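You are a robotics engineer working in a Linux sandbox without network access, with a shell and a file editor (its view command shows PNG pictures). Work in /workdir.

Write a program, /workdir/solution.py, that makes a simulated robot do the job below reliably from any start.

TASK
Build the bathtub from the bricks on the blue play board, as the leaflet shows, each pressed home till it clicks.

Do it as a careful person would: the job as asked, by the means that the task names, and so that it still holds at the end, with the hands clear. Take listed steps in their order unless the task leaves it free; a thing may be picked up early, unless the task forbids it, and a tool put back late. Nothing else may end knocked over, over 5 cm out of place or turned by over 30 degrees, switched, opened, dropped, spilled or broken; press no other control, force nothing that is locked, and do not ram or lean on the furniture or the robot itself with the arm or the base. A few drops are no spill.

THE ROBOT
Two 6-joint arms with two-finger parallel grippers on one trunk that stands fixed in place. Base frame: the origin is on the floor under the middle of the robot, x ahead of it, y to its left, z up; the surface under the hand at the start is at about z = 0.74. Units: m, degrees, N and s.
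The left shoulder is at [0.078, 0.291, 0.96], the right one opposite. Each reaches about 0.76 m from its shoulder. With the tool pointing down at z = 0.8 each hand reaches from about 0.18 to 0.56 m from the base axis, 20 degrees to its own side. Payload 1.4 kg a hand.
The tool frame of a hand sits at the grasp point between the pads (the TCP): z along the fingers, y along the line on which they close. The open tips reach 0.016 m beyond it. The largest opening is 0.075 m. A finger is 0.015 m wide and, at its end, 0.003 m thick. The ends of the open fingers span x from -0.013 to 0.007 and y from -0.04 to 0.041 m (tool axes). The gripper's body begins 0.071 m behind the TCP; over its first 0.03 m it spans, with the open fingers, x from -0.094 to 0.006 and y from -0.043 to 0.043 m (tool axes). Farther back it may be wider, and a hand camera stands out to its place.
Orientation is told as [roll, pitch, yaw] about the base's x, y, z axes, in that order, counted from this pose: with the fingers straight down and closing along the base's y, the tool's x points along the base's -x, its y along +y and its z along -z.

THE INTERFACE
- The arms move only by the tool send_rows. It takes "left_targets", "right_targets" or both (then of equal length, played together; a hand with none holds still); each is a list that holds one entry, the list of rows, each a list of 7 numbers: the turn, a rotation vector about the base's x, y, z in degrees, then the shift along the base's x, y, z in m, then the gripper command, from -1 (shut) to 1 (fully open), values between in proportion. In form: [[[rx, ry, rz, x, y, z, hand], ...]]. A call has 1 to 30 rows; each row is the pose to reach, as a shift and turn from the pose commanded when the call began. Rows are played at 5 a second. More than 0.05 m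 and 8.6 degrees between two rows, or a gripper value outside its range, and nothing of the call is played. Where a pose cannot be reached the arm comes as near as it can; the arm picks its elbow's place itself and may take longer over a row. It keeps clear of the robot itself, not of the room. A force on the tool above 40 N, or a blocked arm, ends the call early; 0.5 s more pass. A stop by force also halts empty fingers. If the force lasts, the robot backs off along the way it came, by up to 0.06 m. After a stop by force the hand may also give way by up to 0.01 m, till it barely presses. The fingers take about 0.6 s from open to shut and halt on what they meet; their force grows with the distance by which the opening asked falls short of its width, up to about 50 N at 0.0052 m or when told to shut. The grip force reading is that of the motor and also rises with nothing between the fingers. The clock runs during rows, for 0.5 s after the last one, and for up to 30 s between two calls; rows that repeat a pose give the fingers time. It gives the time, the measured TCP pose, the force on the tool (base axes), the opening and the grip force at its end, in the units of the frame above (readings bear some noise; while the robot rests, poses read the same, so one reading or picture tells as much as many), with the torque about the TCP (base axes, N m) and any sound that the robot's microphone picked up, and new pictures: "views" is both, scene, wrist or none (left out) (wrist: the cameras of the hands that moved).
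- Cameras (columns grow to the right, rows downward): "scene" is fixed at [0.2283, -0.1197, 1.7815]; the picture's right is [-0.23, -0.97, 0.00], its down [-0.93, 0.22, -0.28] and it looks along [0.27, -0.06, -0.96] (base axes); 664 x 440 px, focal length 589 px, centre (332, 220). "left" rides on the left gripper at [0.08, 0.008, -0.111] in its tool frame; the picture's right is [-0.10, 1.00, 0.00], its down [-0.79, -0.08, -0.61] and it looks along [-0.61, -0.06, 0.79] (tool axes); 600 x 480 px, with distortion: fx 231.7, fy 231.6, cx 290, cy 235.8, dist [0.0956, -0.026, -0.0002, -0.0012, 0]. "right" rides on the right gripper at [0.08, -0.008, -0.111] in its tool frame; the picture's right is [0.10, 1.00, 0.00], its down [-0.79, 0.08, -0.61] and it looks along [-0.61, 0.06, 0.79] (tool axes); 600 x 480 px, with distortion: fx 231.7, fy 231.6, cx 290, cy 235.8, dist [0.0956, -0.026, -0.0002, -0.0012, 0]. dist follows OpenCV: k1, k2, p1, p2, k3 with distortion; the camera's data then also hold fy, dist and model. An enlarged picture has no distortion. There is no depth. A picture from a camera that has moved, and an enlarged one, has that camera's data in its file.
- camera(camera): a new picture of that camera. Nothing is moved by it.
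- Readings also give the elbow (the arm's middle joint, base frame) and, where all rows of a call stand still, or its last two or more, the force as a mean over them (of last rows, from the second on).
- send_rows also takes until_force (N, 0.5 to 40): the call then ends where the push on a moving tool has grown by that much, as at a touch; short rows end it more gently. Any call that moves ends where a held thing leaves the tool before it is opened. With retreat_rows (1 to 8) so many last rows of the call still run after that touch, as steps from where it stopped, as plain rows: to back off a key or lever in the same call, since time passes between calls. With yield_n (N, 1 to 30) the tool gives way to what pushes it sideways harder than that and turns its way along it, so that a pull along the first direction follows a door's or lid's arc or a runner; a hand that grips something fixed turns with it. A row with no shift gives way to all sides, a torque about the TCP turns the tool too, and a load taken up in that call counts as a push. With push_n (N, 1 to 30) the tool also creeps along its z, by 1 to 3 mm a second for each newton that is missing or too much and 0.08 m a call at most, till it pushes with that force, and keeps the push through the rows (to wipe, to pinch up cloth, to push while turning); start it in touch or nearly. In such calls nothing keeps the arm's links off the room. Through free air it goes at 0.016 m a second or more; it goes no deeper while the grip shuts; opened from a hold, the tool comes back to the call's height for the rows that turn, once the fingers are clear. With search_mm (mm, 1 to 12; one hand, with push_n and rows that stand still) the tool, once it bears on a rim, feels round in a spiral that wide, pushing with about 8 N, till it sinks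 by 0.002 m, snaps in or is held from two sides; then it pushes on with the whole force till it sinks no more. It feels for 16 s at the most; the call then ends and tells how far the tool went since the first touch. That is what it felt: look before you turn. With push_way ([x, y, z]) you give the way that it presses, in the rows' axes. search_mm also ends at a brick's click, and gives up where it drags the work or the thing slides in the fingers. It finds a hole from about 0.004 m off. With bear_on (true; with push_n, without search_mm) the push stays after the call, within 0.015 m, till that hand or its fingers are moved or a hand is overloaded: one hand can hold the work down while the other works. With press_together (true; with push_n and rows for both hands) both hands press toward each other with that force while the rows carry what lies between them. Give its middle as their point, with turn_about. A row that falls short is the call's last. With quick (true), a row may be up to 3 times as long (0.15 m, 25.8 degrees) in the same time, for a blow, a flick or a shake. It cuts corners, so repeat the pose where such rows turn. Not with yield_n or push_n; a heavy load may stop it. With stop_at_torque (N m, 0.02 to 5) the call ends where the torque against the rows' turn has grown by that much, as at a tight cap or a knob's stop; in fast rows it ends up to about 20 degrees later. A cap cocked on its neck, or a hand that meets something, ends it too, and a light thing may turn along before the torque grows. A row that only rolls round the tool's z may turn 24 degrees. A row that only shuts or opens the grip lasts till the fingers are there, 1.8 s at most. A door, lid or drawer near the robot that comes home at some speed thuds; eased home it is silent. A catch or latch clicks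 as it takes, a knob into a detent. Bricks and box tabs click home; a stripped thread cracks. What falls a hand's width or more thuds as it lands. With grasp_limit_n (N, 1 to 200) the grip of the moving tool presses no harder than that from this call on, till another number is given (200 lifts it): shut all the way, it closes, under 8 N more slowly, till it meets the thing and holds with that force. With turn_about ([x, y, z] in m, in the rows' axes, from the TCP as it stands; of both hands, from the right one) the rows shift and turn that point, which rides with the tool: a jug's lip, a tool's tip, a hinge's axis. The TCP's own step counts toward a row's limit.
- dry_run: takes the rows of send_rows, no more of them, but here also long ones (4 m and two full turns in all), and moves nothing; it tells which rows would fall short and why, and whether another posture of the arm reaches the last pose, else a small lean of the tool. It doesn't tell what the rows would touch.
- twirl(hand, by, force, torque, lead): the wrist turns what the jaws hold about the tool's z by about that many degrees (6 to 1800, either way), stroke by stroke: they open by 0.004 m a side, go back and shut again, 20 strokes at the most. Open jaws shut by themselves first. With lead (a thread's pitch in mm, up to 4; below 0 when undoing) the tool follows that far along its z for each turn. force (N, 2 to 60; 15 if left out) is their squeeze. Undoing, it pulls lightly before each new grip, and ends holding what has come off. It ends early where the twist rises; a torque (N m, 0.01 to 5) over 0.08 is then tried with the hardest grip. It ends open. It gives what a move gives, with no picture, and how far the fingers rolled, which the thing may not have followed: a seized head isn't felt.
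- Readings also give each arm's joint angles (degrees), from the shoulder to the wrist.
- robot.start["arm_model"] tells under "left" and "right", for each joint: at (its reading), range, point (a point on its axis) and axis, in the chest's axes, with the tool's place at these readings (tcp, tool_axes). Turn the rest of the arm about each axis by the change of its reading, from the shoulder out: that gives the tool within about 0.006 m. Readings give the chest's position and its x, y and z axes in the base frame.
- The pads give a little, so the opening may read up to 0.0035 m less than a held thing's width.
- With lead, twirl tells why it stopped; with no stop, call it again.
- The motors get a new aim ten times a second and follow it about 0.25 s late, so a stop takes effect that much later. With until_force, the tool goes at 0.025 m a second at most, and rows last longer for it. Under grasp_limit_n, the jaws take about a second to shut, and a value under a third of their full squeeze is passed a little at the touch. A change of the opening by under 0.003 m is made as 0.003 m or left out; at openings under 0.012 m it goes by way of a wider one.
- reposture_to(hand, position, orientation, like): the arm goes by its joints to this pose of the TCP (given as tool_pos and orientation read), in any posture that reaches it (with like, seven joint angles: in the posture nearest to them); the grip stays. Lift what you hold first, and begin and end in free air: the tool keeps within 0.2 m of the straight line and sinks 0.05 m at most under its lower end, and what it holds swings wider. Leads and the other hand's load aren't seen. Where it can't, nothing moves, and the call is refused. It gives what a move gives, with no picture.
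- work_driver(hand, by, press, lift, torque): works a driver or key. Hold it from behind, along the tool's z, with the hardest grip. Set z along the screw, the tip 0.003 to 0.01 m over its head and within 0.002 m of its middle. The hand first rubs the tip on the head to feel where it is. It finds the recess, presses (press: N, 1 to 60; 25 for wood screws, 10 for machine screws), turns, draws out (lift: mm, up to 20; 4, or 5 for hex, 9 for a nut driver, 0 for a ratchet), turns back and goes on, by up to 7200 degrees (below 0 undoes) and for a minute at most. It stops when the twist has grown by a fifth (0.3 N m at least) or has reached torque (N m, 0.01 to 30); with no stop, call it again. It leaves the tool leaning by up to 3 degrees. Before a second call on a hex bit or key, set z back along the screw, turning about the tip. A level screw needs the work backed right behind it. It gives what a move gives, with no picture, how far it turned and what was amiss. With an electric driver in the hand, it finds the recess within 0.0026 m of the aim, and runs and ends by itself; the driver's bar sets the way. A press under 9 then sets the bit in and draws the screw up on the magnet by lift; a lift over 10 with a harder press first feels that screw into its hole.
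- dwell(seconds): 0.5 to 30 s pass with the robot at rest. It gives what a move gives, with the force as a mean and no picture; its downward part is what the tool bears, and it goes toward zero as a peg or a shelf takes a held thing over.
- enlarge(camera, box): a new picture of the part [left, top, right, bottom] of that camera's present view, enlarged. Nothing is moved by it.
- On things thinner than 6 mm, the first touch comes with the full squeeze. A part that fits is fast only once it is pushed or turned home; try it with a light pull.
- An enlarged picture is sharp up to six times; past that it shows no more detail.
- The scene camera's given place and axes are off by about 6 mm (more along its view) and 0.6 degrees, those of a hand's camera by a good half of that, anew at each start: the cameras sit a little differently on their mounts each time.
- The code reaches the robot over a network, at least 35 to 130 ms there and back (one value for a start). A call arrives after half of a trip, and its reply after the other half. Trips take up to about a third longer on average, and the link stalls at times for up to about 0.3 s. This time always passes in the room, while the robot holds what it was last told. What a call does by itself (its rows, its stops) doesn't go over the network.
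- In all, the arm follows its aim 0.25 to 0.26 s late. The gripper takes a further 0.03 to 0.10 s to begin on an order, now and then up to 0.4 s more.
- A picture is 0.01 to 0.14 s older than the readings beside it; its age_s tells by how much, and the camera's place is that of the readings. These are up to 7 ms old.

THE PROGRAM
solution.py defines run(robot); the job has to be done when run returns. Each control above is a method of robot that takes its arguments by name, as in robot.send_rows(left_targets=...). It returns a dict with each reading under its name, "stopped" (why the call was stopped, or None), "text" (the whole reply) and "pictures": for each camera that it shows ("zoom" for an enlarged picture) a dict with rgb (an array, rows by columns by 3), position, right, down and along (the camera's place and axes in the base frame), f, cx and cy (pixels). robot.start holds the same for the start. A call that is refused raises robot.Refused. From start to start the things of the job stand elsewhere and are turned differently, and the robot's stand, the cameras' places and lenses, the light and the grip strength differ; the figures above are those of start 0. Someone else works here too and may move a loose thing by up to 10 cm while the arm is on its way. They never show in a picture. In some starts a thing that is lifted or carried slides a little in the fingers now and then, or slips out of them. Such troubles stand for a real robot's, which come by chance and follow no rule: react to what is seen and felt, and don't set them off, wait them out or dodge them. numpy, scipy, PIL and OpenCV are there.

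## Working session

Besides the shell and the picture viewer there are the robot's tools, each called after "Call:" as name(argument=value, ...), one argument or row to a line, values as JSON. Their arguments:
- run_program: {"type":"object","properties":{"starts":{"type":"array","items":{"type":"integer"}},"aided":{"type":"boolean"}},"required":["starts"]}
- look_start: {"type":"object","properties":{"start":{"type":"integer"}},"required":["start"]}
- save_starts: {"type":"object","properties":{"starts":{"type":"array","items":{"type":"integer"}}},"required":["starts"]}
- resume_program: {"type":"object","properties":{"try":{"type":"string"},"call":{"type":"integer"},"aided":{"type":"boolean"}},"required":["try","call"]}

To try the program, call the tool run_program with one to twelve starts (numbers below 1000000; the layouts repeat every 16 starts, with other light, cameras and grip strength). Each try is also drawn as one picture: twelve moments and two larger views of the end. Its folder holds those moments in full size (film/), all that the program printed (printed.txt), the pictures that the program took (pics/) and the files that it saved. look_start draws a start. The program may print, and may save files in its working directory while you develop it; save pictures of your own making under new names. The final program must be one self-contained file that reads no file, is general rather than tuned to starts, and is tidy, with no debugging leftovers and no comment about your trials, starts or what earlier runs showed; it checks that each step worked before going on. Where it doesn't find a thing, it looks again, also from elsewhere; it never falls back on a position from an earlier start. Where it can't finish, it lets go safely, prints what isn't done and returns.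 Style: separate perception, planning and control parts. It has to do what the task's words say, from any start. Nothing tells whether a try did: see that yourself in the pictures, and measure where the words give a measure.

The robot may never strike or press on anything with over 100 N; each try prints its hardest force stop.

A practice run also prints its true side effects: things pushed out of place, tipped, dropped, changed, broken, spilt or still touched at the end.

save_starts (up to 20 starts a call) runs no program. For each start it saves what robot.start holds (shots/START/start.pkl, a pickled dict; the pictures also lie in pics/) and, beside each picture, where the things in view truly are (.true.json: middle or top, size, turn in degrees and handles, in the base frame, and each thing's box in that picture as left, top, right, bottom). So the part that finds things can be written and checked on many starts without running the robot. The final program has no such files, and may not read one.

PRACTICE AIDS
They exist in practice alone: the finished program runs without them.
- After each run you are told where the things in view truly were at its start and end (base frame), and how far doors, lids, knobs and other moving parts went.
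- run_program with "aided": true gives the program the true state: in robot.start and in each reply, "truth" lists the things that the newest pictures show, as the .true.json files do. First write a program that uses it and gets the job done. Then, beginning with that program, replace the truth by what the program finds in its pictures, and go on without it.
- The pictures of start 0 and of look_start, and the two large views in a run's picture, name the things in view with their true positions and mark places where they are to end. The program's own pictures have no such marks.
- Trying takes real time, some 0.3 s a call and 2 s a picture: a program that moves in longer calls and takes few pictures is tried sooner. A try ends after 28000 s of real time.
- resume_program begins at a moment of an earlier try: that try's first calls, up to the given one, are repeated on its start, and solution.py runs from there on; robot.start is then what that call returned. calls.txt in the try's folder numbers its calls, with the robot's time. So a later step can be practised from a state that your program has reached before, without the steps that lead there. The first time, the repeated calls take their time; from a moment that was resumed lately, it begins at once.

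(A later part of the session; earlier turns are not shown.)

```bash
cd /workdir/dev; cat g1_vision.py
```

```text
# =============================================================================
# Perception: fitting the edges of known shapes to pictures
# =============================================================================

OUTLINE, STUD_RIM, HOLE_RIM, STUD_SIDE = range(4)


class Model:
    """Edges and solids of one brick or of several that are stacked square to each other."""

    def __init__(self, members, spacing=2.0, rim_points=12):
        self.members = members
        boxes, cylinders, edges = [], [], []
        for index, (kind, place) in enumerate(members):
            centre = place[:3, 3]
            half = np.abs(place[:3, :3] @ kind.half)
            top = centre[2] + kind.height
            if kind.round:
                cylinders.append([*centre[:2], half[0], centre[2], top, index, OUTLINE])
                count = int(2 * np.pi * half[0] / spacing)
                edges += [self._circle(centre[:2], z, half[0], count, OUTLINE, index) for z in (centre[2], top)]
            else:
                low, high = centre - half * [1, 1, 0], centre + half * [1, 1, 2]
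                boxes.append([low, high])
                edges += self._box_edges(low, high, spacing, index)
            for stud in apply(place, kind.studs):
                cylinders.append([*stud[:2], STUD_RADIUS, top, top + STUD_HEIGHT, index, STUD_SIDE])
                edges.append(self._circle(stud[:2], top + STUD_HEIGHT, STUD_RADIUS, rim_points, STUD_RIM, index))
                edges.append(self._circle(stud[:2], top + STUD_HEIGHT, HOLE_RADIUS, rim_points, HOLE_RIM, index))
        self.boxes = np.array(boxes, np.float32).reshape(-1, 2, 3)
        cylinders = np.array(cylinders, np.float32)
        feet = np.c_[cylinders[:, :2], cylinders[:, 3] + 1]
        self.cylinders = cylinders[~self._in_boxes(feet)]
        edges = np.vstack(edges)
        self.edges = edges[~self._in_boxes(edges[:, :3])]
        self.low, self.high = self.edges[:, :3].min(0), self.edges[:, :3].max(0)
        self.centre = (self.low + self.high) / 2
        self.corners = np.array(list(product(*zip(self.low, self.high))))

    @staticmethod
    def _circle(centre, z, radius, count, label, index):
        a = (np.arange(count) + 0.5) * 2 * np.pi / count
        rows = np.zeros((count, 8))
        rows[:, 0], rows[:, 1], rows[:, 2] = centre[0] + radius * np.cos(a), centre[1] + radius * np.sin(a), z
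        rows[:, 3], rows[:, 4], rows[:, 6], rows[:, 7] = -np.sin(a), np.cos(a), label, index
        return rows

    @staticmethod
    def _box_edges(low, high, spacing, index):
        result = []
        for axis in range(3):
            a, b = [i for i in range(3) if i != axis]
            count = max(2, int((high[axis] - low[axis] - 2) / spacing))
            for u in (low[a], high[a]):
                for v in (low[b], high[b]):
                    rows = np.zeros((count, 8))
                    rows[:, axis] = np.linspace(low[axis] + 1.5, high[axis] - 1.5, count)
                    rows[:, a], rows[:, b], rows[:, 3 + axis], rows[:, 7] = u, v, 1, index
                    result.append(rows)
        return result

    def _in_boxes(self, points):
        p = points[:, None]
        return ((p > self.boxes[:, 0] + 0.3) & (p < self.boxes[:, 1] - 0.3)).all(2).any(1)

    def hides(self, points, eye, grow=-0.12):
        """Which points the model's solids hide from the eye (both in the model's frame)."""
        p = np.asarray(points, np.float32)
        d = unit(np.asarray(eye, np.float32) - p).astype(np.float32)
        d[np.abs(d) < 1e-6] = 1e-6
        hidden = np.zeros(len(p), bool)
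        for low, high in self.boxes:
            t0, t1 = (low - grow - p) / d, (high + grow - p) / d
            leave = np.maximum(t0, t1).min(1)
            hidden |= (np.minimum(t0, t1).max(1) < leave) & (leave > 0)
        rest = np.flatnonzero(~hidden)
        p, d, c = p[rest, :, None], d[rest, :, None], self.cylinders.T
        ox, oy = p[:, 0] - c[0], p[:, 1] - c[1]
        flat = d[:, 0] ** 2 + d[:, 1] ** 2
        room = (c[2] + grow) ** 2 * flat - (ox * d[:, 1] - oy * d[:, 0]) ** 2
        i, j = np.nonzero(room > 0)
        p, d, flat = p[i, :, 0], d[i, :, 0], flat[i, 0]
        middle, reach = -(ox[i, j] * d[:, 0] + oy[i, j] * d[:, 1]) / flat, np.sqrt(room[i, j]) / flat
        t0, t1 = (c[3, j] - grow - p[:, 2]) / d[:, 2], (c[4, j] + grow - p[:, 2]) / d[:, 2]
        leave = np.minimum(middle + reach, np.maximum(t0, t1))
        hit = (np.maximum(middle - reach, np.minimum(t0, t1)) < leave) & (leave > 0)
        hidden[rest[i[hit]]] = True
        return hidden

    def distance(self, points):
        """How far each point is from the model's solids (0 inside)."""
        p, c = np.asarray(points, np.float32)[:, None], self.cylinders
        outside = np.maximum(np.maximum(self.boxes[:, 0] - p, p - self.boxes[:, 1]), 0)
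        aside = np.maximum(np.linalg.norm(p[..., :2] - c[:, :2], axis=2) - c[:, 2], 0)
        beyond = np.maximum(np.maximum(c[:, 3] - p[..., 2], p[..., 2] - c[:, 4]), 0)
        return np.c_[np.linalg.norm(outside, axis=2), np.hypot(aside, beyond)].min(1)

    def seen_from(self, eye):
        """Rows of (point, tangent, label, member) for all edges that face the eye."""
        rows = [self.edges]
        for shares, group in (([0.5], STUD_SIDE), (np.linspace(0.1, 0.9, 8), OUTLINE)):
            c = self.cylinders[self.cylinders[:, 6] == group]
            to_eye = eye[:2] - c[:, :2]
            base = np.arctan2(to_eye[:, 1], to_eye[:, 0])
            spread = np.arccos(np.clip(c[:, 2] / np.linalg.norm(to_eye, axis=1), 0, 1))
            for a in (base + spread, base - spread):
                for share in shares:
                    side = np.zeros((len(c), 8))
                    side[:, 0], side[:, 1] = c[:, 0] + c[:, 2] * np.cos(a), c[:, 1] + c[:, 2] * np.sin(a)
                    side[:, 2], side[:, 5] = c[:, 3] + share * (c[:, 4] - c[:, 3]), 1
                    side[:, 6], side[:, 7] = group, c[:, 5]
                    rows.append(side)
        rows = np.vstack(rows)
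        return rows[~self.hides(rows[:, :3], eye)]


class Picture:
    """An undistorted picture, the camera's pose in the room, and its edge strengths."""

    def __init__(self, rgb, f, centre, camera=None):
        self.rgb, self.f, self.centre, self.camera = np.ascontiguousarray(rgb), f, centre, camera
        self.size = np.array(self.rgb.shape[1::-1])
        self.smooth = cv2.GaussianBlur(self.rgb.astype(np.float32), (0, 0), 0.8) + 14
        self.blocked = np.zeros(self.rgb.shape[:2], np.uint8)
        self._responses = {}

    @classmethod
    def read(cls, data):
        axes = Rotation.from_matrix(np.array([data["right"], data["down"], data["along"]]).T).as_matrix()
        return cls(data["rgb"], data["f"], np.array([data["cx"], data["cy"]]) - 0.5,
                   pose(axes, 1000 * np.asarray(data["position"])))

    def project(self, points):
        points = np.asarray(points, float)
        return self.f * points[..., :2] / np.maximum(points[..., 2:], 1.0) + self.centre

    def ray(self, pixels):
        flat = (np.asarray(pixels, float) - self.centre) / self.f
        return np.concatenate([flat, np.ones_like(flat[..., :1])], -1)

    def usable(self, pixels, margin=3):
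        inside = ((pixels >= margin) & (pixels < self.size - margin)).all(-1)
        at = np.clip(pixels.round().astype(int), 0, self.size - 1)
        return inside & (self.blocked[at[..., 1], at[..., 0]] == 0)

    def sample(self, image, pixels):
        return cv2.remap(image, pixels.astype(np.float32), None, cv2.INTER_LINEAR, borderMode=cv2.BORDER_REPLICATE)

    def responses(self, step):
        """For eight directions: how clearly an edge with that normal runs through each cell."""
        if step not in self._responses:
            small = np.log(cv2.GaussianBlur(self.smooth, (0, 0), max(0.3, 0.35 * step)))
            gx, gy = cv2.Sobel(small, cv2.CV_32F, 1, 0, scale=1 / 8), cv2.Sobel(small, cv2.CV_32F, 0, 1, scale=1 / 8)
            xx, yy, xy = [cv2.transform(v, np.ones((1, 3), np.float32) / 3) for v in (gx * gx, gy * gy, gx * gy)]
            scale = (self.blocked == 0) / (xx + yy + (0.02 / step ** 0.5) ** 2)
            fields = [cv2.resize((v * scale).astype(np.float32), None, fx=1 / step, fy=1 / step,
                                 interpolation=cv2.INTER_AREA) for v in (xx - yy, 2 * xy)]
            a = np.arange(8) * np.pi / 4
            self._responses[step] = np.array([fields[0] * np.float32(np.cos(t)) + fields[1] * np.float32(np.sin(t))
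                                              for t in a])
        return self._responses[step]


def project_edges(picture, rows, place):
    """Camera points, pixels and picture normals of edge rows of a model at this pose."""
    points = apply(place, rows[:, :3])
    pixels = picture.project(points)
    tangents = picture.project(points + 0.1 * rows[:, 3:6] @ place[:3, :3].T) - pixels
    return points, pixels, unit(tangents[:, ::-1] * [1, -1])


def visible_edges(picture, model, place, screens=()):
    """Edge rows of the model that show in the picture; screens are other (model, pose) pairs."""
    rows = model.seen_from(inverse(place)[:3, 3])
    points = apply(place, rows[:, :3])
    keep = picture.usable(picture.project(points)) & (points[:, 2] > 20)
    for other, other_place in screens:
        back = inverse(other_place)
        keep[keep] = ~other.hides(apply(back, points[keep]), back[:3, 3], grow=0.6)
    return rows[keep]


@dataclass
class Fit:
    place: np.ndarray
    rows: np.ndarray
    support: np.ndarray
    information: np.ndarray

    @property
    def score(self):
        return float(self.support.mean()) if len(self.support) >= 12 else 0.0

    @property
    def weakest(self):
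        """The score of the worst row or column of studs; it is low if the fit is a whole stud off."""
        scores = [self.score]
        for along in self.rows[:, :2].T if self.score else ():
            bands = ((along - along.min()) / PITCH).astype(int)
            scores += [self.support[bands == band].mean() for band in set(bands) if (bands == band).sum() >= 16]
        return min(scores)


def find_edges(picture, pixels, normals, reach):
    """Signed distance to the most likely edge along each normal, and that edge's contrast."""
    steps = np.arange(-reach - 2, reach + 3, dtype=np.float32)
    profile = picture.sample(picture.smooth, pixels[:, None] + steps[None, :, None] * normals[:, None])
    profile /= profile.mean(1, keepdims=True)
    slope = np.sqrt(((profile[:, 2:] - profile[:, :-2]) ** 2).mean(2)) / 2
    before, here, after = slope[:, :-2], slope[:, 1:-1], slope[:, 2:]
    merit = ((here >= before) & (here > after)) * np.sqrt(here) * np.exp(-0.7 * (steps[2:-2] / reach) ** 2)
    index = np.arange(len(pixels)), merit.argmax(1)
    a, b, c = before[index], here[index], after[index]
    offset = steps[2:-2][index[1]] + np.clip(0.5 * (a - c) / np.minimum(a - 2 * b + c, -1e-9), -0.5, 0.5)
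    return offset, b * (merit[index] > 0)


def adjust(sights, place, reach, prior):
    """One round of pulling edge rows onto the picture's edges; sights are (picture, rows) pairs."""
    matches = []
    for picture, rows in sights:
        _, pixels, normals = project_edges(picture, rows, place)
        offset, contrast = find_edges(picture, pixels, normals, reach)
        matches.append((picture, rows[:, :3], pixels + offset[:, None] * normals, normals, clarity(contrast)))
    for width in (0.8, 0.5, 0.35):
        information, pull = np.zeros((6, 6)), np.zeros(6)
        for picture, model_points, found, normals, trust in matches:
            points = apply(place, model_points)
            miss = ((found - picture.project(points)) * normals).sum(1)
            along = picture.f / points[:, 2:] * np.c_[normals, -(normals * points[:, :2]).sum(1) / points[:, 2]]
            jacobian = np.c_[along, np.radians(np.cross(points - place[:3, 3], along))]
            weight = trust / (1 + (miss / (width * reach)) ** 2) ** 2 / (0.5 + 0.25 * reach) ** 2
            information += jacobian.T @ (weight[:, None] * jacobian)
            pull += jacobian.T @ (weight * miss)
        matrix = information + 0.02 * np.eye(6)
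        if prior is not None:
            matrix, pull = matrix + prior[1], pull + prior[1] @ difference(prior[0], place)
        place = nudged(place, np.linalg.solve(matrix, pull))
    return place, information


def clarity(contrast):
    return contrast ** 2 / (contrast ** 2 + 0.012 ** 2)


def support_of(picture, rows, place):
    """For each edge row, from 0 to 1: whether the picture has an edge there."""
    if not len(rows):
        return np.zeros(0)
    _, pixels, normals = project_edges(picture, rows, place)
    offset, contrast = find_edges(picture, pixels, normals, 3)
    return clarity(contrast) * np.exp(-0.5 * (offset / 1.0) ** 2)


def belief(place, axes, shifts, turns):
    """A prior for refine: the pose with its spreads along and about the given axes (camera frame)."""
    information = np.zeros((6, 6))
    information[:3, :3] = axes @ np.diag(np.asarray(shifts, float) ** -2) @ axes.T
    information[3:, 3:] = axes @ np.diag(np.asarray(turns, float) ** -2) @ axes.T
    return place, information


def refine(picture, model, place, reaches=(6, 4, 3, 2), screens=(), prior=None):
    """Fit the model's pose (camera frame) to the picture's edges."""
    information, rows = np.zeros((6, 6)), None
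    for number, reach in enumerate(reaches):
        if number % 2 == 0:
            rows = visible_edges(picture, model, place, screens)
        if len(rows) < 12:
            return Fit(place, rows, np.zeros(len(rows)), information)
        place, information = adjust([(picture, rows)], place, reach, prior)
    return Fit(place, rows, support_of(picture, rows, place), information)


def slide(picture, rows, place, reach, step, weights=None):
    """Edge agreement for every shift of the projected edges within reach (pixels)."""
    cells = int(np.ceil(reach / step))
    maps = picture.responses(step)
    _, pixels, normals = project_edges(picture, rows, place)
    at = ((pixels + 0.5) / step - 0.5).round().astype(int)
    bins = np.round(np.arctan2(normals[:, 1], normals[:, 0]) / (np.pi / 8)).astype(int) % 8
    total = np.zeros((2 * cells + 1, 2 * cells + 1), np.float32)
    weights = np.ones(len(rows)) if weights is None else weights
    height, width = maps.shape[1:]
    for (x, y), b, w in zip(at.tolist(), bins.tolist(), weights.tolist()):
        x0, x1, y0, y1 = max(x - cells, 0), min(x + cells + 1, width), max(y - cells, 0), min(y + cells + 1, height)
        if x0 < x1 and y0 < y1:
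            total[y0 - y + cells:y1 - y + cells, x0 - x + cells:x1 - x + cells] += w * maps[b, y0:y1, x0:x1]
    return total / max(weights.sum(), 1e-9)


def peaks(table, count, step):
    """The best local maxima of a table from slide, as (value, shift in pixels)."""
    rows, columns = np.nonzero(table >= cv2.dilate(table, np.ones((5, 5), np.uint8)))
    order = np.argsort(-table[rows, columns])[:count]
    return [(float(table[rows[i], columns[i]]), step * (np.array([columns[i], rows[i]]) - len(table) // 2))
            for i in order]


def moved_in_view(picture, model, place, pixels):
    """The pose moved across the line of sight so that the model shows shifted by these pixels."""
    centre = apply(place, model.centre)
    return shift(*(np.asarray(pixels) * centre[2] / picture.f), 0) @ place


# A finger in the tool's frame; y counts outward from its pad.
TIP, WIDEST = 16.0, 75.0
FINGER_TIP_OUTER, FINGER_KINK, FINGER_ROOT = (6.6, 2.5, TIP), (5.9, 7.5, -10.8), (6.6, 29.6, -65.4)
FINGER_TIP_FRONT, FINGER_TIP_BACK, FINGER_BACK = (5.1, 0.0, 16.5), (-8.0, 0.0, 15.7), (-41.6, 1.4, -24.0)


def on_finger(points, opening, side):
    return (np.array(points, float) + [0, opening / 2, 0]) * [1, side, 1]


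def finger_edges(opening):
    rows = []
    for side in (-1, 1):
        for a, b, shares in ((FINGER_TIP_OUTER, FINGER_KINK, np.linspace(0.12, 0.9, 14)),
                             (FINGER_KINK, FINGER_ROOT, np.linspace(0.08, 0.7, 14)),
                             (FINGER_TIP_FRONT, FINGER_TIP_BACK, np.linspace(0.2, 0.8, 4 * (opening > 50))),
                             (FINGER_TIP_OUTER, FINGER_TIP_FRONT, np.linspace(0.3, 0.7, 3))):
            a, b = on_finger([a, b], opening, side)
            rows += [[*(a + share * (b - a)), *unit(b - a), OUTLINE, 0] for share in shares]
    return np.array(rows)


def locate_fingers(shots, guess):
    """The tool's pose in the hand camera's frame, from (picture, opening) pairs."""
    sights = []
    for picture, opening in shots:
        rows = finger_edges(opening)
        sights.append((picture, rows[picture.usable(picture.project(apply(guess, rows[:, :3])))]))
    prior, best = belief(guess, np.eye(3), (5, 5, 6), (0.25, 0.25, 0.25)), (0.0, guess)
    for depth in (-8, -4, 0, 4, 8):
        place = nudged(guess, np.r_[depth * unit(guess[:3, 3]), 0, 0, 0])
        table = sum(slide(picture, rows, place, 50, 2) for picture, rows in sights)
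        place = shift(*peaks(table, 1, 2)[0][1] * (place[2, 3] + 10) / sights[0][0].f, 0) @ place
        for reach in (6, 4, 3, 2, 2):
            place = adjust(sights, place, reach, prior)[0]
        score = np.concatenate([support_of(picture, rows, place) for picture, rows in sights]).mean()
        best = max(best, (score, place), key=lambda entry: entry[0])
    return best


def mask_gripper(picture, tool, opening, inner_faces=True):
    """Mark the pixels that the gripper covers; a held brick lies in front of the inner faces."""
    tip = [FINGER_TIP_OUTER, FINGER_TIP_FRONT, FINGER_KINK, (6, 0, -10.8)]
    root = [FINGER_KINK, (6, 0, -10.8), FINGER_ROOT, (6.6, 2, -65.4)]
    if inner_faces:
        tip, root = tip + [FINGER_TIP_BACK, FINGER_BACK], root + [FINGER_BACK, (-80, 3, -62), (-80, 29, -62)]
    solids = [on_finger(part, opening, side) for part in (tip, root) for side in (-1, 1)]
    solids.append(np.array([(x, y, z) for x in (9, -94) for y in (-70, 70) for z in (-61, -75)], float))
    picture.blocked = np.zeros_like(picture.blocked)
    for solid in solids:
        corners = np.clip(picture.project(apply(tool, solid)), -2e4, 2e4).round().astype(np.int32)
        cv2.fillConvexPoly(picture.blocked, cv2.convexHull(corners), 1)
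    margin = int(3 + 0.4 * picture.f / 150)
    picture.blocked = cv2.dilate(picture.blocked, np.ones((2 * margin + 1, 2 * margin + 1), np.uint8))
    picture._responses = {}
```

```bash
cd /workdir/dev; cat g3_survey.py
```

```text
# =============================================================================
# Perception: finding bricks and the board from above
# =============================================================================

SCALE = 2.0
STUD_LEVEL = BOARD + 17
VIEW_LIMITS = np.array([310, 200])


@cache
def model_of(kind):
    return Model([(kind, pose())], 1.5 if kind.studs_x < 6 else 2.0, 16 if len(kind.studs) < 10 else 12)


@cache
def tub_model(count):
    """The base with the first so many bricks of the leaflet on it."""
    return Model([(BASE, pose())] + [(step.kind, step.place) for step in LEAFLET[:count]])


@dataclass(eq=False)
class Part:
    """A brick, or the base with all that is built on it, somewhere in the room."""

    kind: Kind
    place: np.ndarray
    model: Model
    evidence: float = 0.0
    level: bool = False
    fresh: bool = False
    view: object = None

    @property
    def middle(self):
        return apply(self.place, [0, 0, self.kind.height / 2])

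    @property
    def tilt(self):
        return angle_between(self.place[:3, 2], Z)

    @property
    def outline(self):
        return cv2.convexHull(apply(self.place, self.kind.corners)[:, :2].astype(np.float32))

    def overlaps(self, other):
        if self.kind == other.kind and norm(self.middle - other.middle) < 24:
            return True
        shared = cv2.intersectConvexConvex(self.outline, other.outline)[0]
        return shared > 0.3 * min(cv2.contourArea(self.outline), cv2.contourArea(other.outline))


def top_view(tiles, camera):
    """Join pictures from one camera pose into one that looks straight down from there."""
    f = SCALE * (camera[2, 3] - STUD_LEVEL)
    axes = turn(heading(camera[:3, 0]) * Z) @ np.diag([1.0, -1, -1])
    to_view = axes.T @ camera[:3, :3]
    rays = np.vstack([tile.ray(np.array([[0, 0], [0, 1], [1, 0], [1, 1]]) * tile.size) for tile in tiles]) @ to_view.T
    corners = np.clip(f * rays[:, :2] / np.maximum(rays[:, 2:], 0.05), -VIEW_LIMITS * SCALE, VIEW_LIMITS * SCALE)
    origin, size = corners.min(0), tuple(np.ptp(corners, axis=0).astype(int))
    lens = np.array([[f, 0, -origin[0]], [0, f, -origin[1]], [0, 0, 1]])
    canvas, covered = np.zeros((*size[::-1], 3), np.float32), np.zeros(size[::-1], bool)
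    for tile in tiles:
        warp = lens @ to_view @ np.linalg.inv([[tile.f, 0, tile.centre[0]], [0, tile.f, tile.centre[1]], [0, 0, 1]])
        colours = cv2.warpPerspective(tile.rgb, warp, size, flags=cv2.INTER_CUBIC, borderMode=cv2.BORDER_REPLICATE)
        valid = cv2.warpPerspective(1 - tile.blocked, warp, size, flags=cv2.INTER_NEAREST) > 0
        shared = valid & covered
        gain = canvas[shared].mean(0) / colours[shared].mean(0) if shared.sum() > 200 else 1.0
        canvas[valid & ~covered] = (colours * gain)[valid & ~covered]
        covered |= valid
    view = Picture(np.clip(canvas, 0, 255).astype(np.uint8), f, -origin, pose(axes, camera[:3, 3]))
    view.blocked = cv2.dilate((~covered).astype(np.uint8), np.ones((7, 7), np.uint8))
    return view


def on_level(view, pixels, height):
    """The points of the room that show at these pixels, if they lie at this height."""
    rays = view.ray(pixels) @ view.camera[:3, :3].T
    return view.camera[:3, 3] + rays * (height - view.camera[2, 3]) / rays[..., 2:]


def hue(colour):
    colour = np.asarray(colour, float) + 4
    return colour / colour.sum(-1, keepdims=True)


def find_studs(view):
    """Pixels and colours of the studs in a top view: a dark hole inside a round rim."""
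    log = np.log(view.smooth)
    gx, gy = cv2.Sobel(log, cv2.CV_32F, 1, 0, scale=1 / 8), cv2.Sobel(log, cv2.CV_32F, 0, 1, scale=1 / 8)
    mean = np.ones((1, 3), np.float32) / 3
    xx, yy, xy, gx, gy = [cv2.transform(v, mean) for v in (gx * gx, gy * gy, gx * gy, gx, gy)]
    weight = ((view.blocked == 0) / (xx + yy + 0.02 ** 2)).astype(np.float32)
    y, x = np.mgrid[-13:14, -13:14] / SCALE
    angle, score = np.arctan2(y, x), 0
    for field, radius, pattern in ((0.7 * gx * weight ** 0.5, HOLE_RADIUS, np.cos(angle)),
                                   (0.7 * gy * weight ** 0.5, HOLE_RADIUS, np.sin(angle)),
                                   (0.3 * (xx - yy) * weight, STUD_RADIUS, np.cos(2 * angle)),
                                   (0.6 * xy * weight, STUD_RADIUS, np.sin(2 * angle))):
        ring = np.exp(-0.5 * ((np.hypot(x, y) - radius) / 0.35) ** 2)
        score = score + cv2.filter2D(field, -1, (ring * pattern / ring.sum()).astype(np.float32))
    rows, columns = np.nonzero((score >= cv2.dilate(score, np.ones((29, 29), np.uint8))) & (score > 0.57))
    return np.c_[columns, rows].astype(float), cv2.blur(view.rgb, (13, 13))[rows, columns]


def stud_grids(pixels, colours):
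    """Studs of one colour on a common grid, each group as their numbers and their cells."""
    points, hues = pixels / SCALE, hue(colours)
    alike = np.linalg.norm(hues[:, None] - hues, axis=2) < 0.1
    misfit = np.abs(np.linalg.norm(points[:, None] - points, axis=2) - PITCH) + 99 * ~alike
    grids = []
    for first, second in sorted(zip(*np.nonzero(np.triu(misfit < 2.5))), key=misfit.__getitem__):
        if any(first in cells and second in cells for cells in grids):
            continue
        along = points[second] - points[first]
        axes = np.array([along, PITCH * unit(along[::-1] * [1, -1])])
        cells, queue = {first: np.zeros(2, int)}, [first]
        for stud in queue:
            for move in ((1, 0), (-1, 0), (0, 1), (0, -1), (2, 0), (-2, 0)):
                miss = np.linalg.norm(points - points[stud] - move @ axes, axis=1) + 99 * ~alike[stud]
                if miss.min() < 2.5 and miss.argmin() not in cells:
                    cells[miss.argmin()] = cells[stud] + move
                    queue.append(miss.argmin())
        grids.append(cells)
    grids += [{i: np.zeros(2, int)} for i in range(len(points)) if not any(i in cells for cells in grids)]
    return [(list(cells), np.array(list(cells.values()))) for cells in grids]


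def grid_places(view, kind, model, pixels, cells):
    """Level poses of a brick that explain a grid of studs and leave no stud in plain view unfound."""
    top = kind.height + STUD_HEIGHT
    points = on_level(view, pixels, BOARD + top)[:, :2] @ [1, 1j]
    studs = kind.studs + top * Z
    for quarter in range(4 if len(model.members) > 1 else 2 if kind.symmetry == 180 else 1):
        grid = PITCH * (cells @ [1, 1j]) * 1j ** quarter
        grid -= grid.real.min() + 1j * grid.imag.min()
        yaw = np.angle(np.vdot(grid - grid.mean(), points - points.mean()))
        for corner in studs[:, :2] @ [1, 1j]:
            own = grid + corner
            if own.real.max() < kind.half[0] and own.imag.max() < kind.half[1]:
                origin = points.mean() - own.mean() * np.exp(1j * yaw)
                place = pose(turn(np.degrees(yaw) * Z), (origin.real, origin.imag, BOARD))
                shown = view.usable(view.project(apply(inverse(view.camera) @ place, studs)), 10)
                shown &= ~model.hides(studs, apply(inverse(place), view.camera[:3, 3]))
                if len(cells) >= max(0.72 * shown.sum(), 0.5 * min(len(studs), 24)):
                    yield place


def fit_part(view, kind, model, place, level=False):
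    """Fit a part near a pose in the room; its evidence is the share of its edges that the picture shows."""
    back = inverse(view.camera)
    shifts, turns = ((20, 20, 0.3), (0.2, 0.2, 20)) if level else ((20, 20, 6), (6, 6, 20))
    fit = refine(view, model, back @ place, (8, 6, 4, 4, 3, 2, 2), prior=belief(back @ place, back[:3, :3], shifts, turns))
    evidence = fit.support.sum() / len(model.seen_from(inverse(fit.place)[:3, 3]))
    return Part(kind, view.camera @ fit.place, model, evidence, level, True, view), fit


def find_upright(view, built):
    """All bricks of a top view that show their studs, each with its fit."""
    pixels, colours = find_studs(view)
    found = {}
    for members, cells in stud_grids(pixels, colours):
        colour = np.median(hue(colours[members]), axis=0)
        for kind in KINDS:
            if norm(colour - hue(COLOURS[kind.colour])) < 0.14:
                model = tub_model(built) if kind == BASE else model_of(kind)
                for place in grid_places(view, kind, model, pixels[members], cells):
                    part, fit = fit_part(view, kind, model, place)
                    if fit.score < 0.78 and kind != BASE:
                        top = shift(*apply(place, kind.height * Z))
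                        leaning = top @ spin(Y, -16) @ inverse(top) @ place
                        part, fit = max((part, fit), fit_part(view, kind, model, leaning), key=lambda f: f[1].score)
                    if fit.score > 0.6 and part.evidence > (0.25 if kind == BASE else 0.5):
                        found[part] = fit
    return {part: found[part] for part in without_doubles(found)}


def cover(view, parts):
    """A mask of the pixels that these parts take up."""
    mask = np.zeros_like(view.blocked)
    for part in parts:
        for kind, place in part.model.members:
            corners = kind.corners + np.sign(kind.corners - Z) * [1.5, 1.5, 0] + (kind.corners * Z > 0) * STUD_HEIGHT
            pixels = view.project(apply(inverse(view.camera) @ part.place @ place, corners))
            cv2.fillConvexPoly(mask, cv2.convexHull(np.clip(pixels, -1e4, 1e4).round().astype(np.int32)), 1)
    return mask


def has_colour(view, part):
    colours = view.smooth[(cover(view, [part]) > view.blocked)] - 14
    errors = np.linalg.norm(hue(colours) - hue(COLOURS[part.kind.colour]), axis=1)
    return len(colours) > 0 and np.percentile(errors, 30) < 0.11


def find_toppled(view, kind, known, board):
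    """Bricks of a kind that lie on a side or on their studs, away from the known parts."""
    masked = Picture(view.rgb, view.f, view.centre, view.camera)
    masked.blocked = view.blocked | cover(view, known)
    back, model, guesses = inverse(view.camera), model_of(kind), []
    attitudes = [spin(X, 180)] + [spin(X, 90), spin(Y, 90)][:(kind.height == BRICK) + (kind.studs_x == 2 * kind.studs_y)]
    middle = on_level(view, view.size / 2, TABLE)
    for attitude in attitudes:
        for yaw in np.arange(0, 360, min(15, 180 / kind.half[0])):
            place = set_on(spin(Z, yaw) @ attitude, kind, (*middle[:2], (TABLE + BOARD) / 2))
            rows = model.seen_from(apply(inverse(place), middle + 5000 * Z))
            upper = apply(place, rows[:, :3])[:, 2] > apply(place, model.centre)[2] - 3
            rows = rows[upper & (np.abs(rows[:, 3:6] @ place[2, :3]) < 0.5)]
            table = slide(masked, rows[::1 + len(rows) // 120], back @ place, view.size.max() / 2, 4)
            guesses += [(value, view.camera @ moved_in_view(view, model, back @ place, pixels))
                        for value, pixels in peaks(table, 2, 4)]
    found = []
    for _, place in sorted(guesses, key=lambda guess: -guess[0])[:12]:
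        for level in (False, True):
            part = Part(kind, place, model)
            part, _ = fit_part(masked, kind, model, settled(part, board, view.camera[:3, 3]), level)
            place = part.place
        if part.evidence > 0.55 and has_colour(masked, part):
            found.append(part)
    return without_doubles(found)


def set_on(place, kind, spot):
    """The pose with this orientation that has the brick's middle over a spot and its lowest point on it."""
    points = np.vstack([kind.corners, kind.studs + (kind.height + STUD_HEIGHT) * Z]) @ place[:3, :3].T
    return pose(place[:3, :3], np.asarray(spot) - np.r_[points[:8, :2].mean(0), points[:, 2].min()])


def up_axis(place):
    """The axis of a brick's own frame that points most nearly upward."""
    index = np.abs(place[2, :3]).argmax()
    return np.eye(3)[index] * np.sign(place[2, index])


def settled(part, board, eye):
    """A part's pose, set level on the ground along the line of sight."""
    place = part.place
    if part.kind.round and abs(place[2, 2]) < 0.7:
        place = place @ spin(Z, heading(place[2, :2]) - 90)
    place = pose(turn_onto(place[:3, :3] @ up_axis(place), Z) @ place[:3, :3])
    ground = float(board.ground(part.middle))
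    height = Part(part.kind, set_on(place, part.kind, ground * Z), part.model).middle[2]
    middle = eye + (part.middle - eye) * (height - eye[2]) / (part.middle[2] - eye[2])
    return set_on(place, part.kind, (*middle[:2], ground))


def grounded(view, part, board):
    """The part level on its ground, unless the view plainly shows it leaning."""
    place = settled(part, board, view.camera[:3, 3])
    level, _ = fit_part(view, part.kind, part.model, place, level=True)
    if level.evidence > part.evidence - 0.03 or part.tilt < 2.5:
        level.place = settled(level, board, view.camera[:3, 3])
        return level
    rise = TABLE - apply(part.place, part.kind.corners)[:, 2].min()
    if rise > -6:
        sight = part.middle - view.camera[:3, 3]
        part.place = shift(*sight * rise / sight[2]) @ part.place
    return part


def without_doubles(parts):
    kept = []
    for part in sorted(parts, key=lambda p: (p.kind != BASE, -p.evidence - 0.3 * p.fresh)):
        if not any(part.overlaps(other) for other in kept):
            kept.append(part)
    return kept


def levelling(sightings, pivot, spreads):
    """The rise and the tilt about the pivot that set parts level on their ground.

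    A sighting is a pose, its information matrix in the room's axes, and the height of its ground."""
    terms = []
    for place, information, ground in sightings:
        spread = 4 * np.linalg.inv(information + 1e-3 * np.eye(6))[2:5, 2:5] + np.diag([0.3, 0.1, 0.1]) ** 2
        x, y = np.radians(place[:2, 3] - pivot[:2])
        terms.append((np.array([[1, y, -x], [0, 1, 0], [0, 0, 1]]), np.linalg.inv(spread),
                      np.r_[ground - place[2, 3], turn_of(turn_onto(place[:3, 2], Z))[:2]]))
    change = np.zeros(3)
    for width in (30, 15, 8, 4, 3, 3):
        matrix, pull = np.diag(np.asarray(spreads, float) ** -2), np.zeros(3)
        for jacobian, weight, miss in terms:
            rest = miss - jacobian @ change
            weight = weight / (1 + rest @ weight @ rest / width ** 2)
            matrix, pull = matrix + jacobian.T @ weight @ jacobian, pull + jacobian.T @ weight @ miss
        change = np.linalg.solve(matrix, pull)
    return shift(*pivot + change[0] * Z) @ pose(turn([*change[1:], 0])) @ shift(*-pivot)


def in_room_axes(information, camera):
    axes = np.kron(np.eye(2), camera[:3, :3])
    return axes @ information @ axes.T


@dataclass
class Board:
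    """The play board: its front and back edges as lines x(y), and its ends."""

    front: np.ndarray
    back: np.ndarray
    ends: tuple

    def ground(self, points):
        x, y = np.asarray(points)[..., 0], np.asarray(points)[..., 1]
        inside = (x > np.polyval(self.front, y)) & (x < np.polyval(self.back, y))
        return np.where(inside & (y > self.ends[0]) & (y < self.ends[1]), BOARD, TABLE)


def board_rim(view, parts):
    """Points of the room where the blue board meets the table, each with its outward direction."""
    free = (view.blocked | cv2.dilate(cover(view, parts), np.ones((9, 9), np.uint8))) == 0
    smooth = cv2.blur(view.smooth, (5, 5))
    blueness = np.log(smooth[..., 2] / smooth[..., 0])
    neutral = blueness[free & (np.abs(blueness) < 0.25)]
    blue = free & (blueness > (np.median(neutral) if len(neutral) else 0) + 0.24)
    blue = cv2.morphologyEx(blue.astype(np.uint8), cv2.MORPH_OPEN, np.ones((21, 21), np.uint8))
    table = cv2.morphologyEx((free & (blue == 0)).astype(np.uint8), cv2.MORPH_OPEN, np.ones((15, 15), np.uint8))
    rows, columns = np.nonzero(blue & cv2.dilate(table, np.ones((3, 3), np.uint8)))
    soft = cv2.blur(table.astype(np.float32) - blue, (15, 15))
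    outward = unit(np.c_[cv2.Sobel(soft, -1, 1, 0)[rows, columns], cv2.Sobel(soft, -1, 0, 1)[rows, columns]])
    return np.c_[on_level(view, np.c_[columns, rows], BOARD)[:, :2], outward @ view.camera[:2, :2].T]


def find_board(rims):
    rim = np.vstack(rims)
    lines = []
    for side in (-1, 1):
        points = rim[side * rim[:, 2] > 0.95]
        if len(points) < 200:
            return None
        line = np.array([0, np.median(points[:, 0])])
        for width in (25, 10):
            near = points[np.abs(points[:, 0] - np.polyval(line, points[:, 1])) < width]
            line = np.polyfit(near[:, 1], near[:, 0], 1)
        lines.append((line, near[:, 1]))
    return Board(lines[0][0], lines[1][0], tuple(np.percentile(np.r_[lines[0][1], lines[1][1]], (0.5, 99.5))))


def track(picture, model, place, reach, prior, screens=(), turns=(0,)):
    """Find a model within reach (mm) of a pose in the camera's frame, also turned about the room's upright."""
    centre, upright = apply(place, model.centre), picture.camera[2, :3]
    pixels = reach * picture.f / centre[2]
    step = 2 if pixels < 40 else 4
    guesses = []
    for angle in turns:
        guess = shift(*centre) @ spin(upright, angle) @ shift(*-centre) @ place
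        rows = visible_edges(picture, model, guess, screens)
        rows = rows[::1 + len(rows) // 700]
        table = slide(picture, rows, guess, pixels, step, np.where(rows[:, 6] == OUTLINE, 2.0, 1.0))
        guesses += [(value, moved_in_view(picture, model, guess, offset))
                    for value, offset in peaks(table, 3, step)]
    guesses.sort(key=lambda guess: -guess[0])
    best = None
    for _, guess in guesses[:5]:
        fit = refine(picture, model, guess, (10, 7, 5, 4, 3, 2, 2), screens, (guess, prior[1]))
        if best is None or fit.score > best.score:
            best = fit
        if best.score > 0.8 or reach < 7 and best.score > 0.6:
            break
    return best


class Reading:
    """Where a brick is seen from its place. Its distance from the camera is less sure than its direction."""

    def __init__(self, step, seat, place, eye):
        self.step, self.place, self.error = step, place, difference(place, seat)
        self.error[5] *= step.kind.symmetry > 1
        sight = apply(place, step.kind.height * Z) - eye
        self.slope = sight[:2] / -sight[2]
        studs = np.vstack(footings(step)) @ seat[:3, :3].T
        self.seat, self.lean = seat, float(-np.cross(np.radians(self.error[3:]), studs)[:, 2].min())
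        self.twist = float(np.radians(abs(self.error[5])) * np.linalg.norm(studs, axis=1).max())

    def middle_of(self, studs):
        return apply(self.seat, studs.mean(0))

    def aside(self, height):
        """How far the brick is to the side of its place, if it truly is this high over it."""
        return self.error[:2] + (self.error[2] - height) * self.slope

    def miss(self, level):
        """The error (x, y, z, yaw) of a brick that rests on this level."""
        return np.r_[self.aside(level + self.lean), 0, self.error[5] * (self.twist > 0.12)]

    @property
    def centred_height(self):
        """How high the brick is over its place, if the studs centre it."""
        return float(self.error[2] + self.error[:2] @ self.slope / (self.slope @ self.slope))

    def may_be_engaged(self, bias, doubt, highest=3.95):
        """Whether the studs may be inside the brick; its height reads too high by bias, give or take doubt."""
        low, high = self.error[2] - bias - doubt, min(self.error[2] - bias + doubt, highest + self.lean / 2)
        return low < high and self.twist < 0.45 and norm(self.aside(np.clip(self.centred_height, low, high))) < 0.33

    def is_home(self, clicked):
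        return self.centred_height + self.lean < (1.5 if clicked else 0.6)
```

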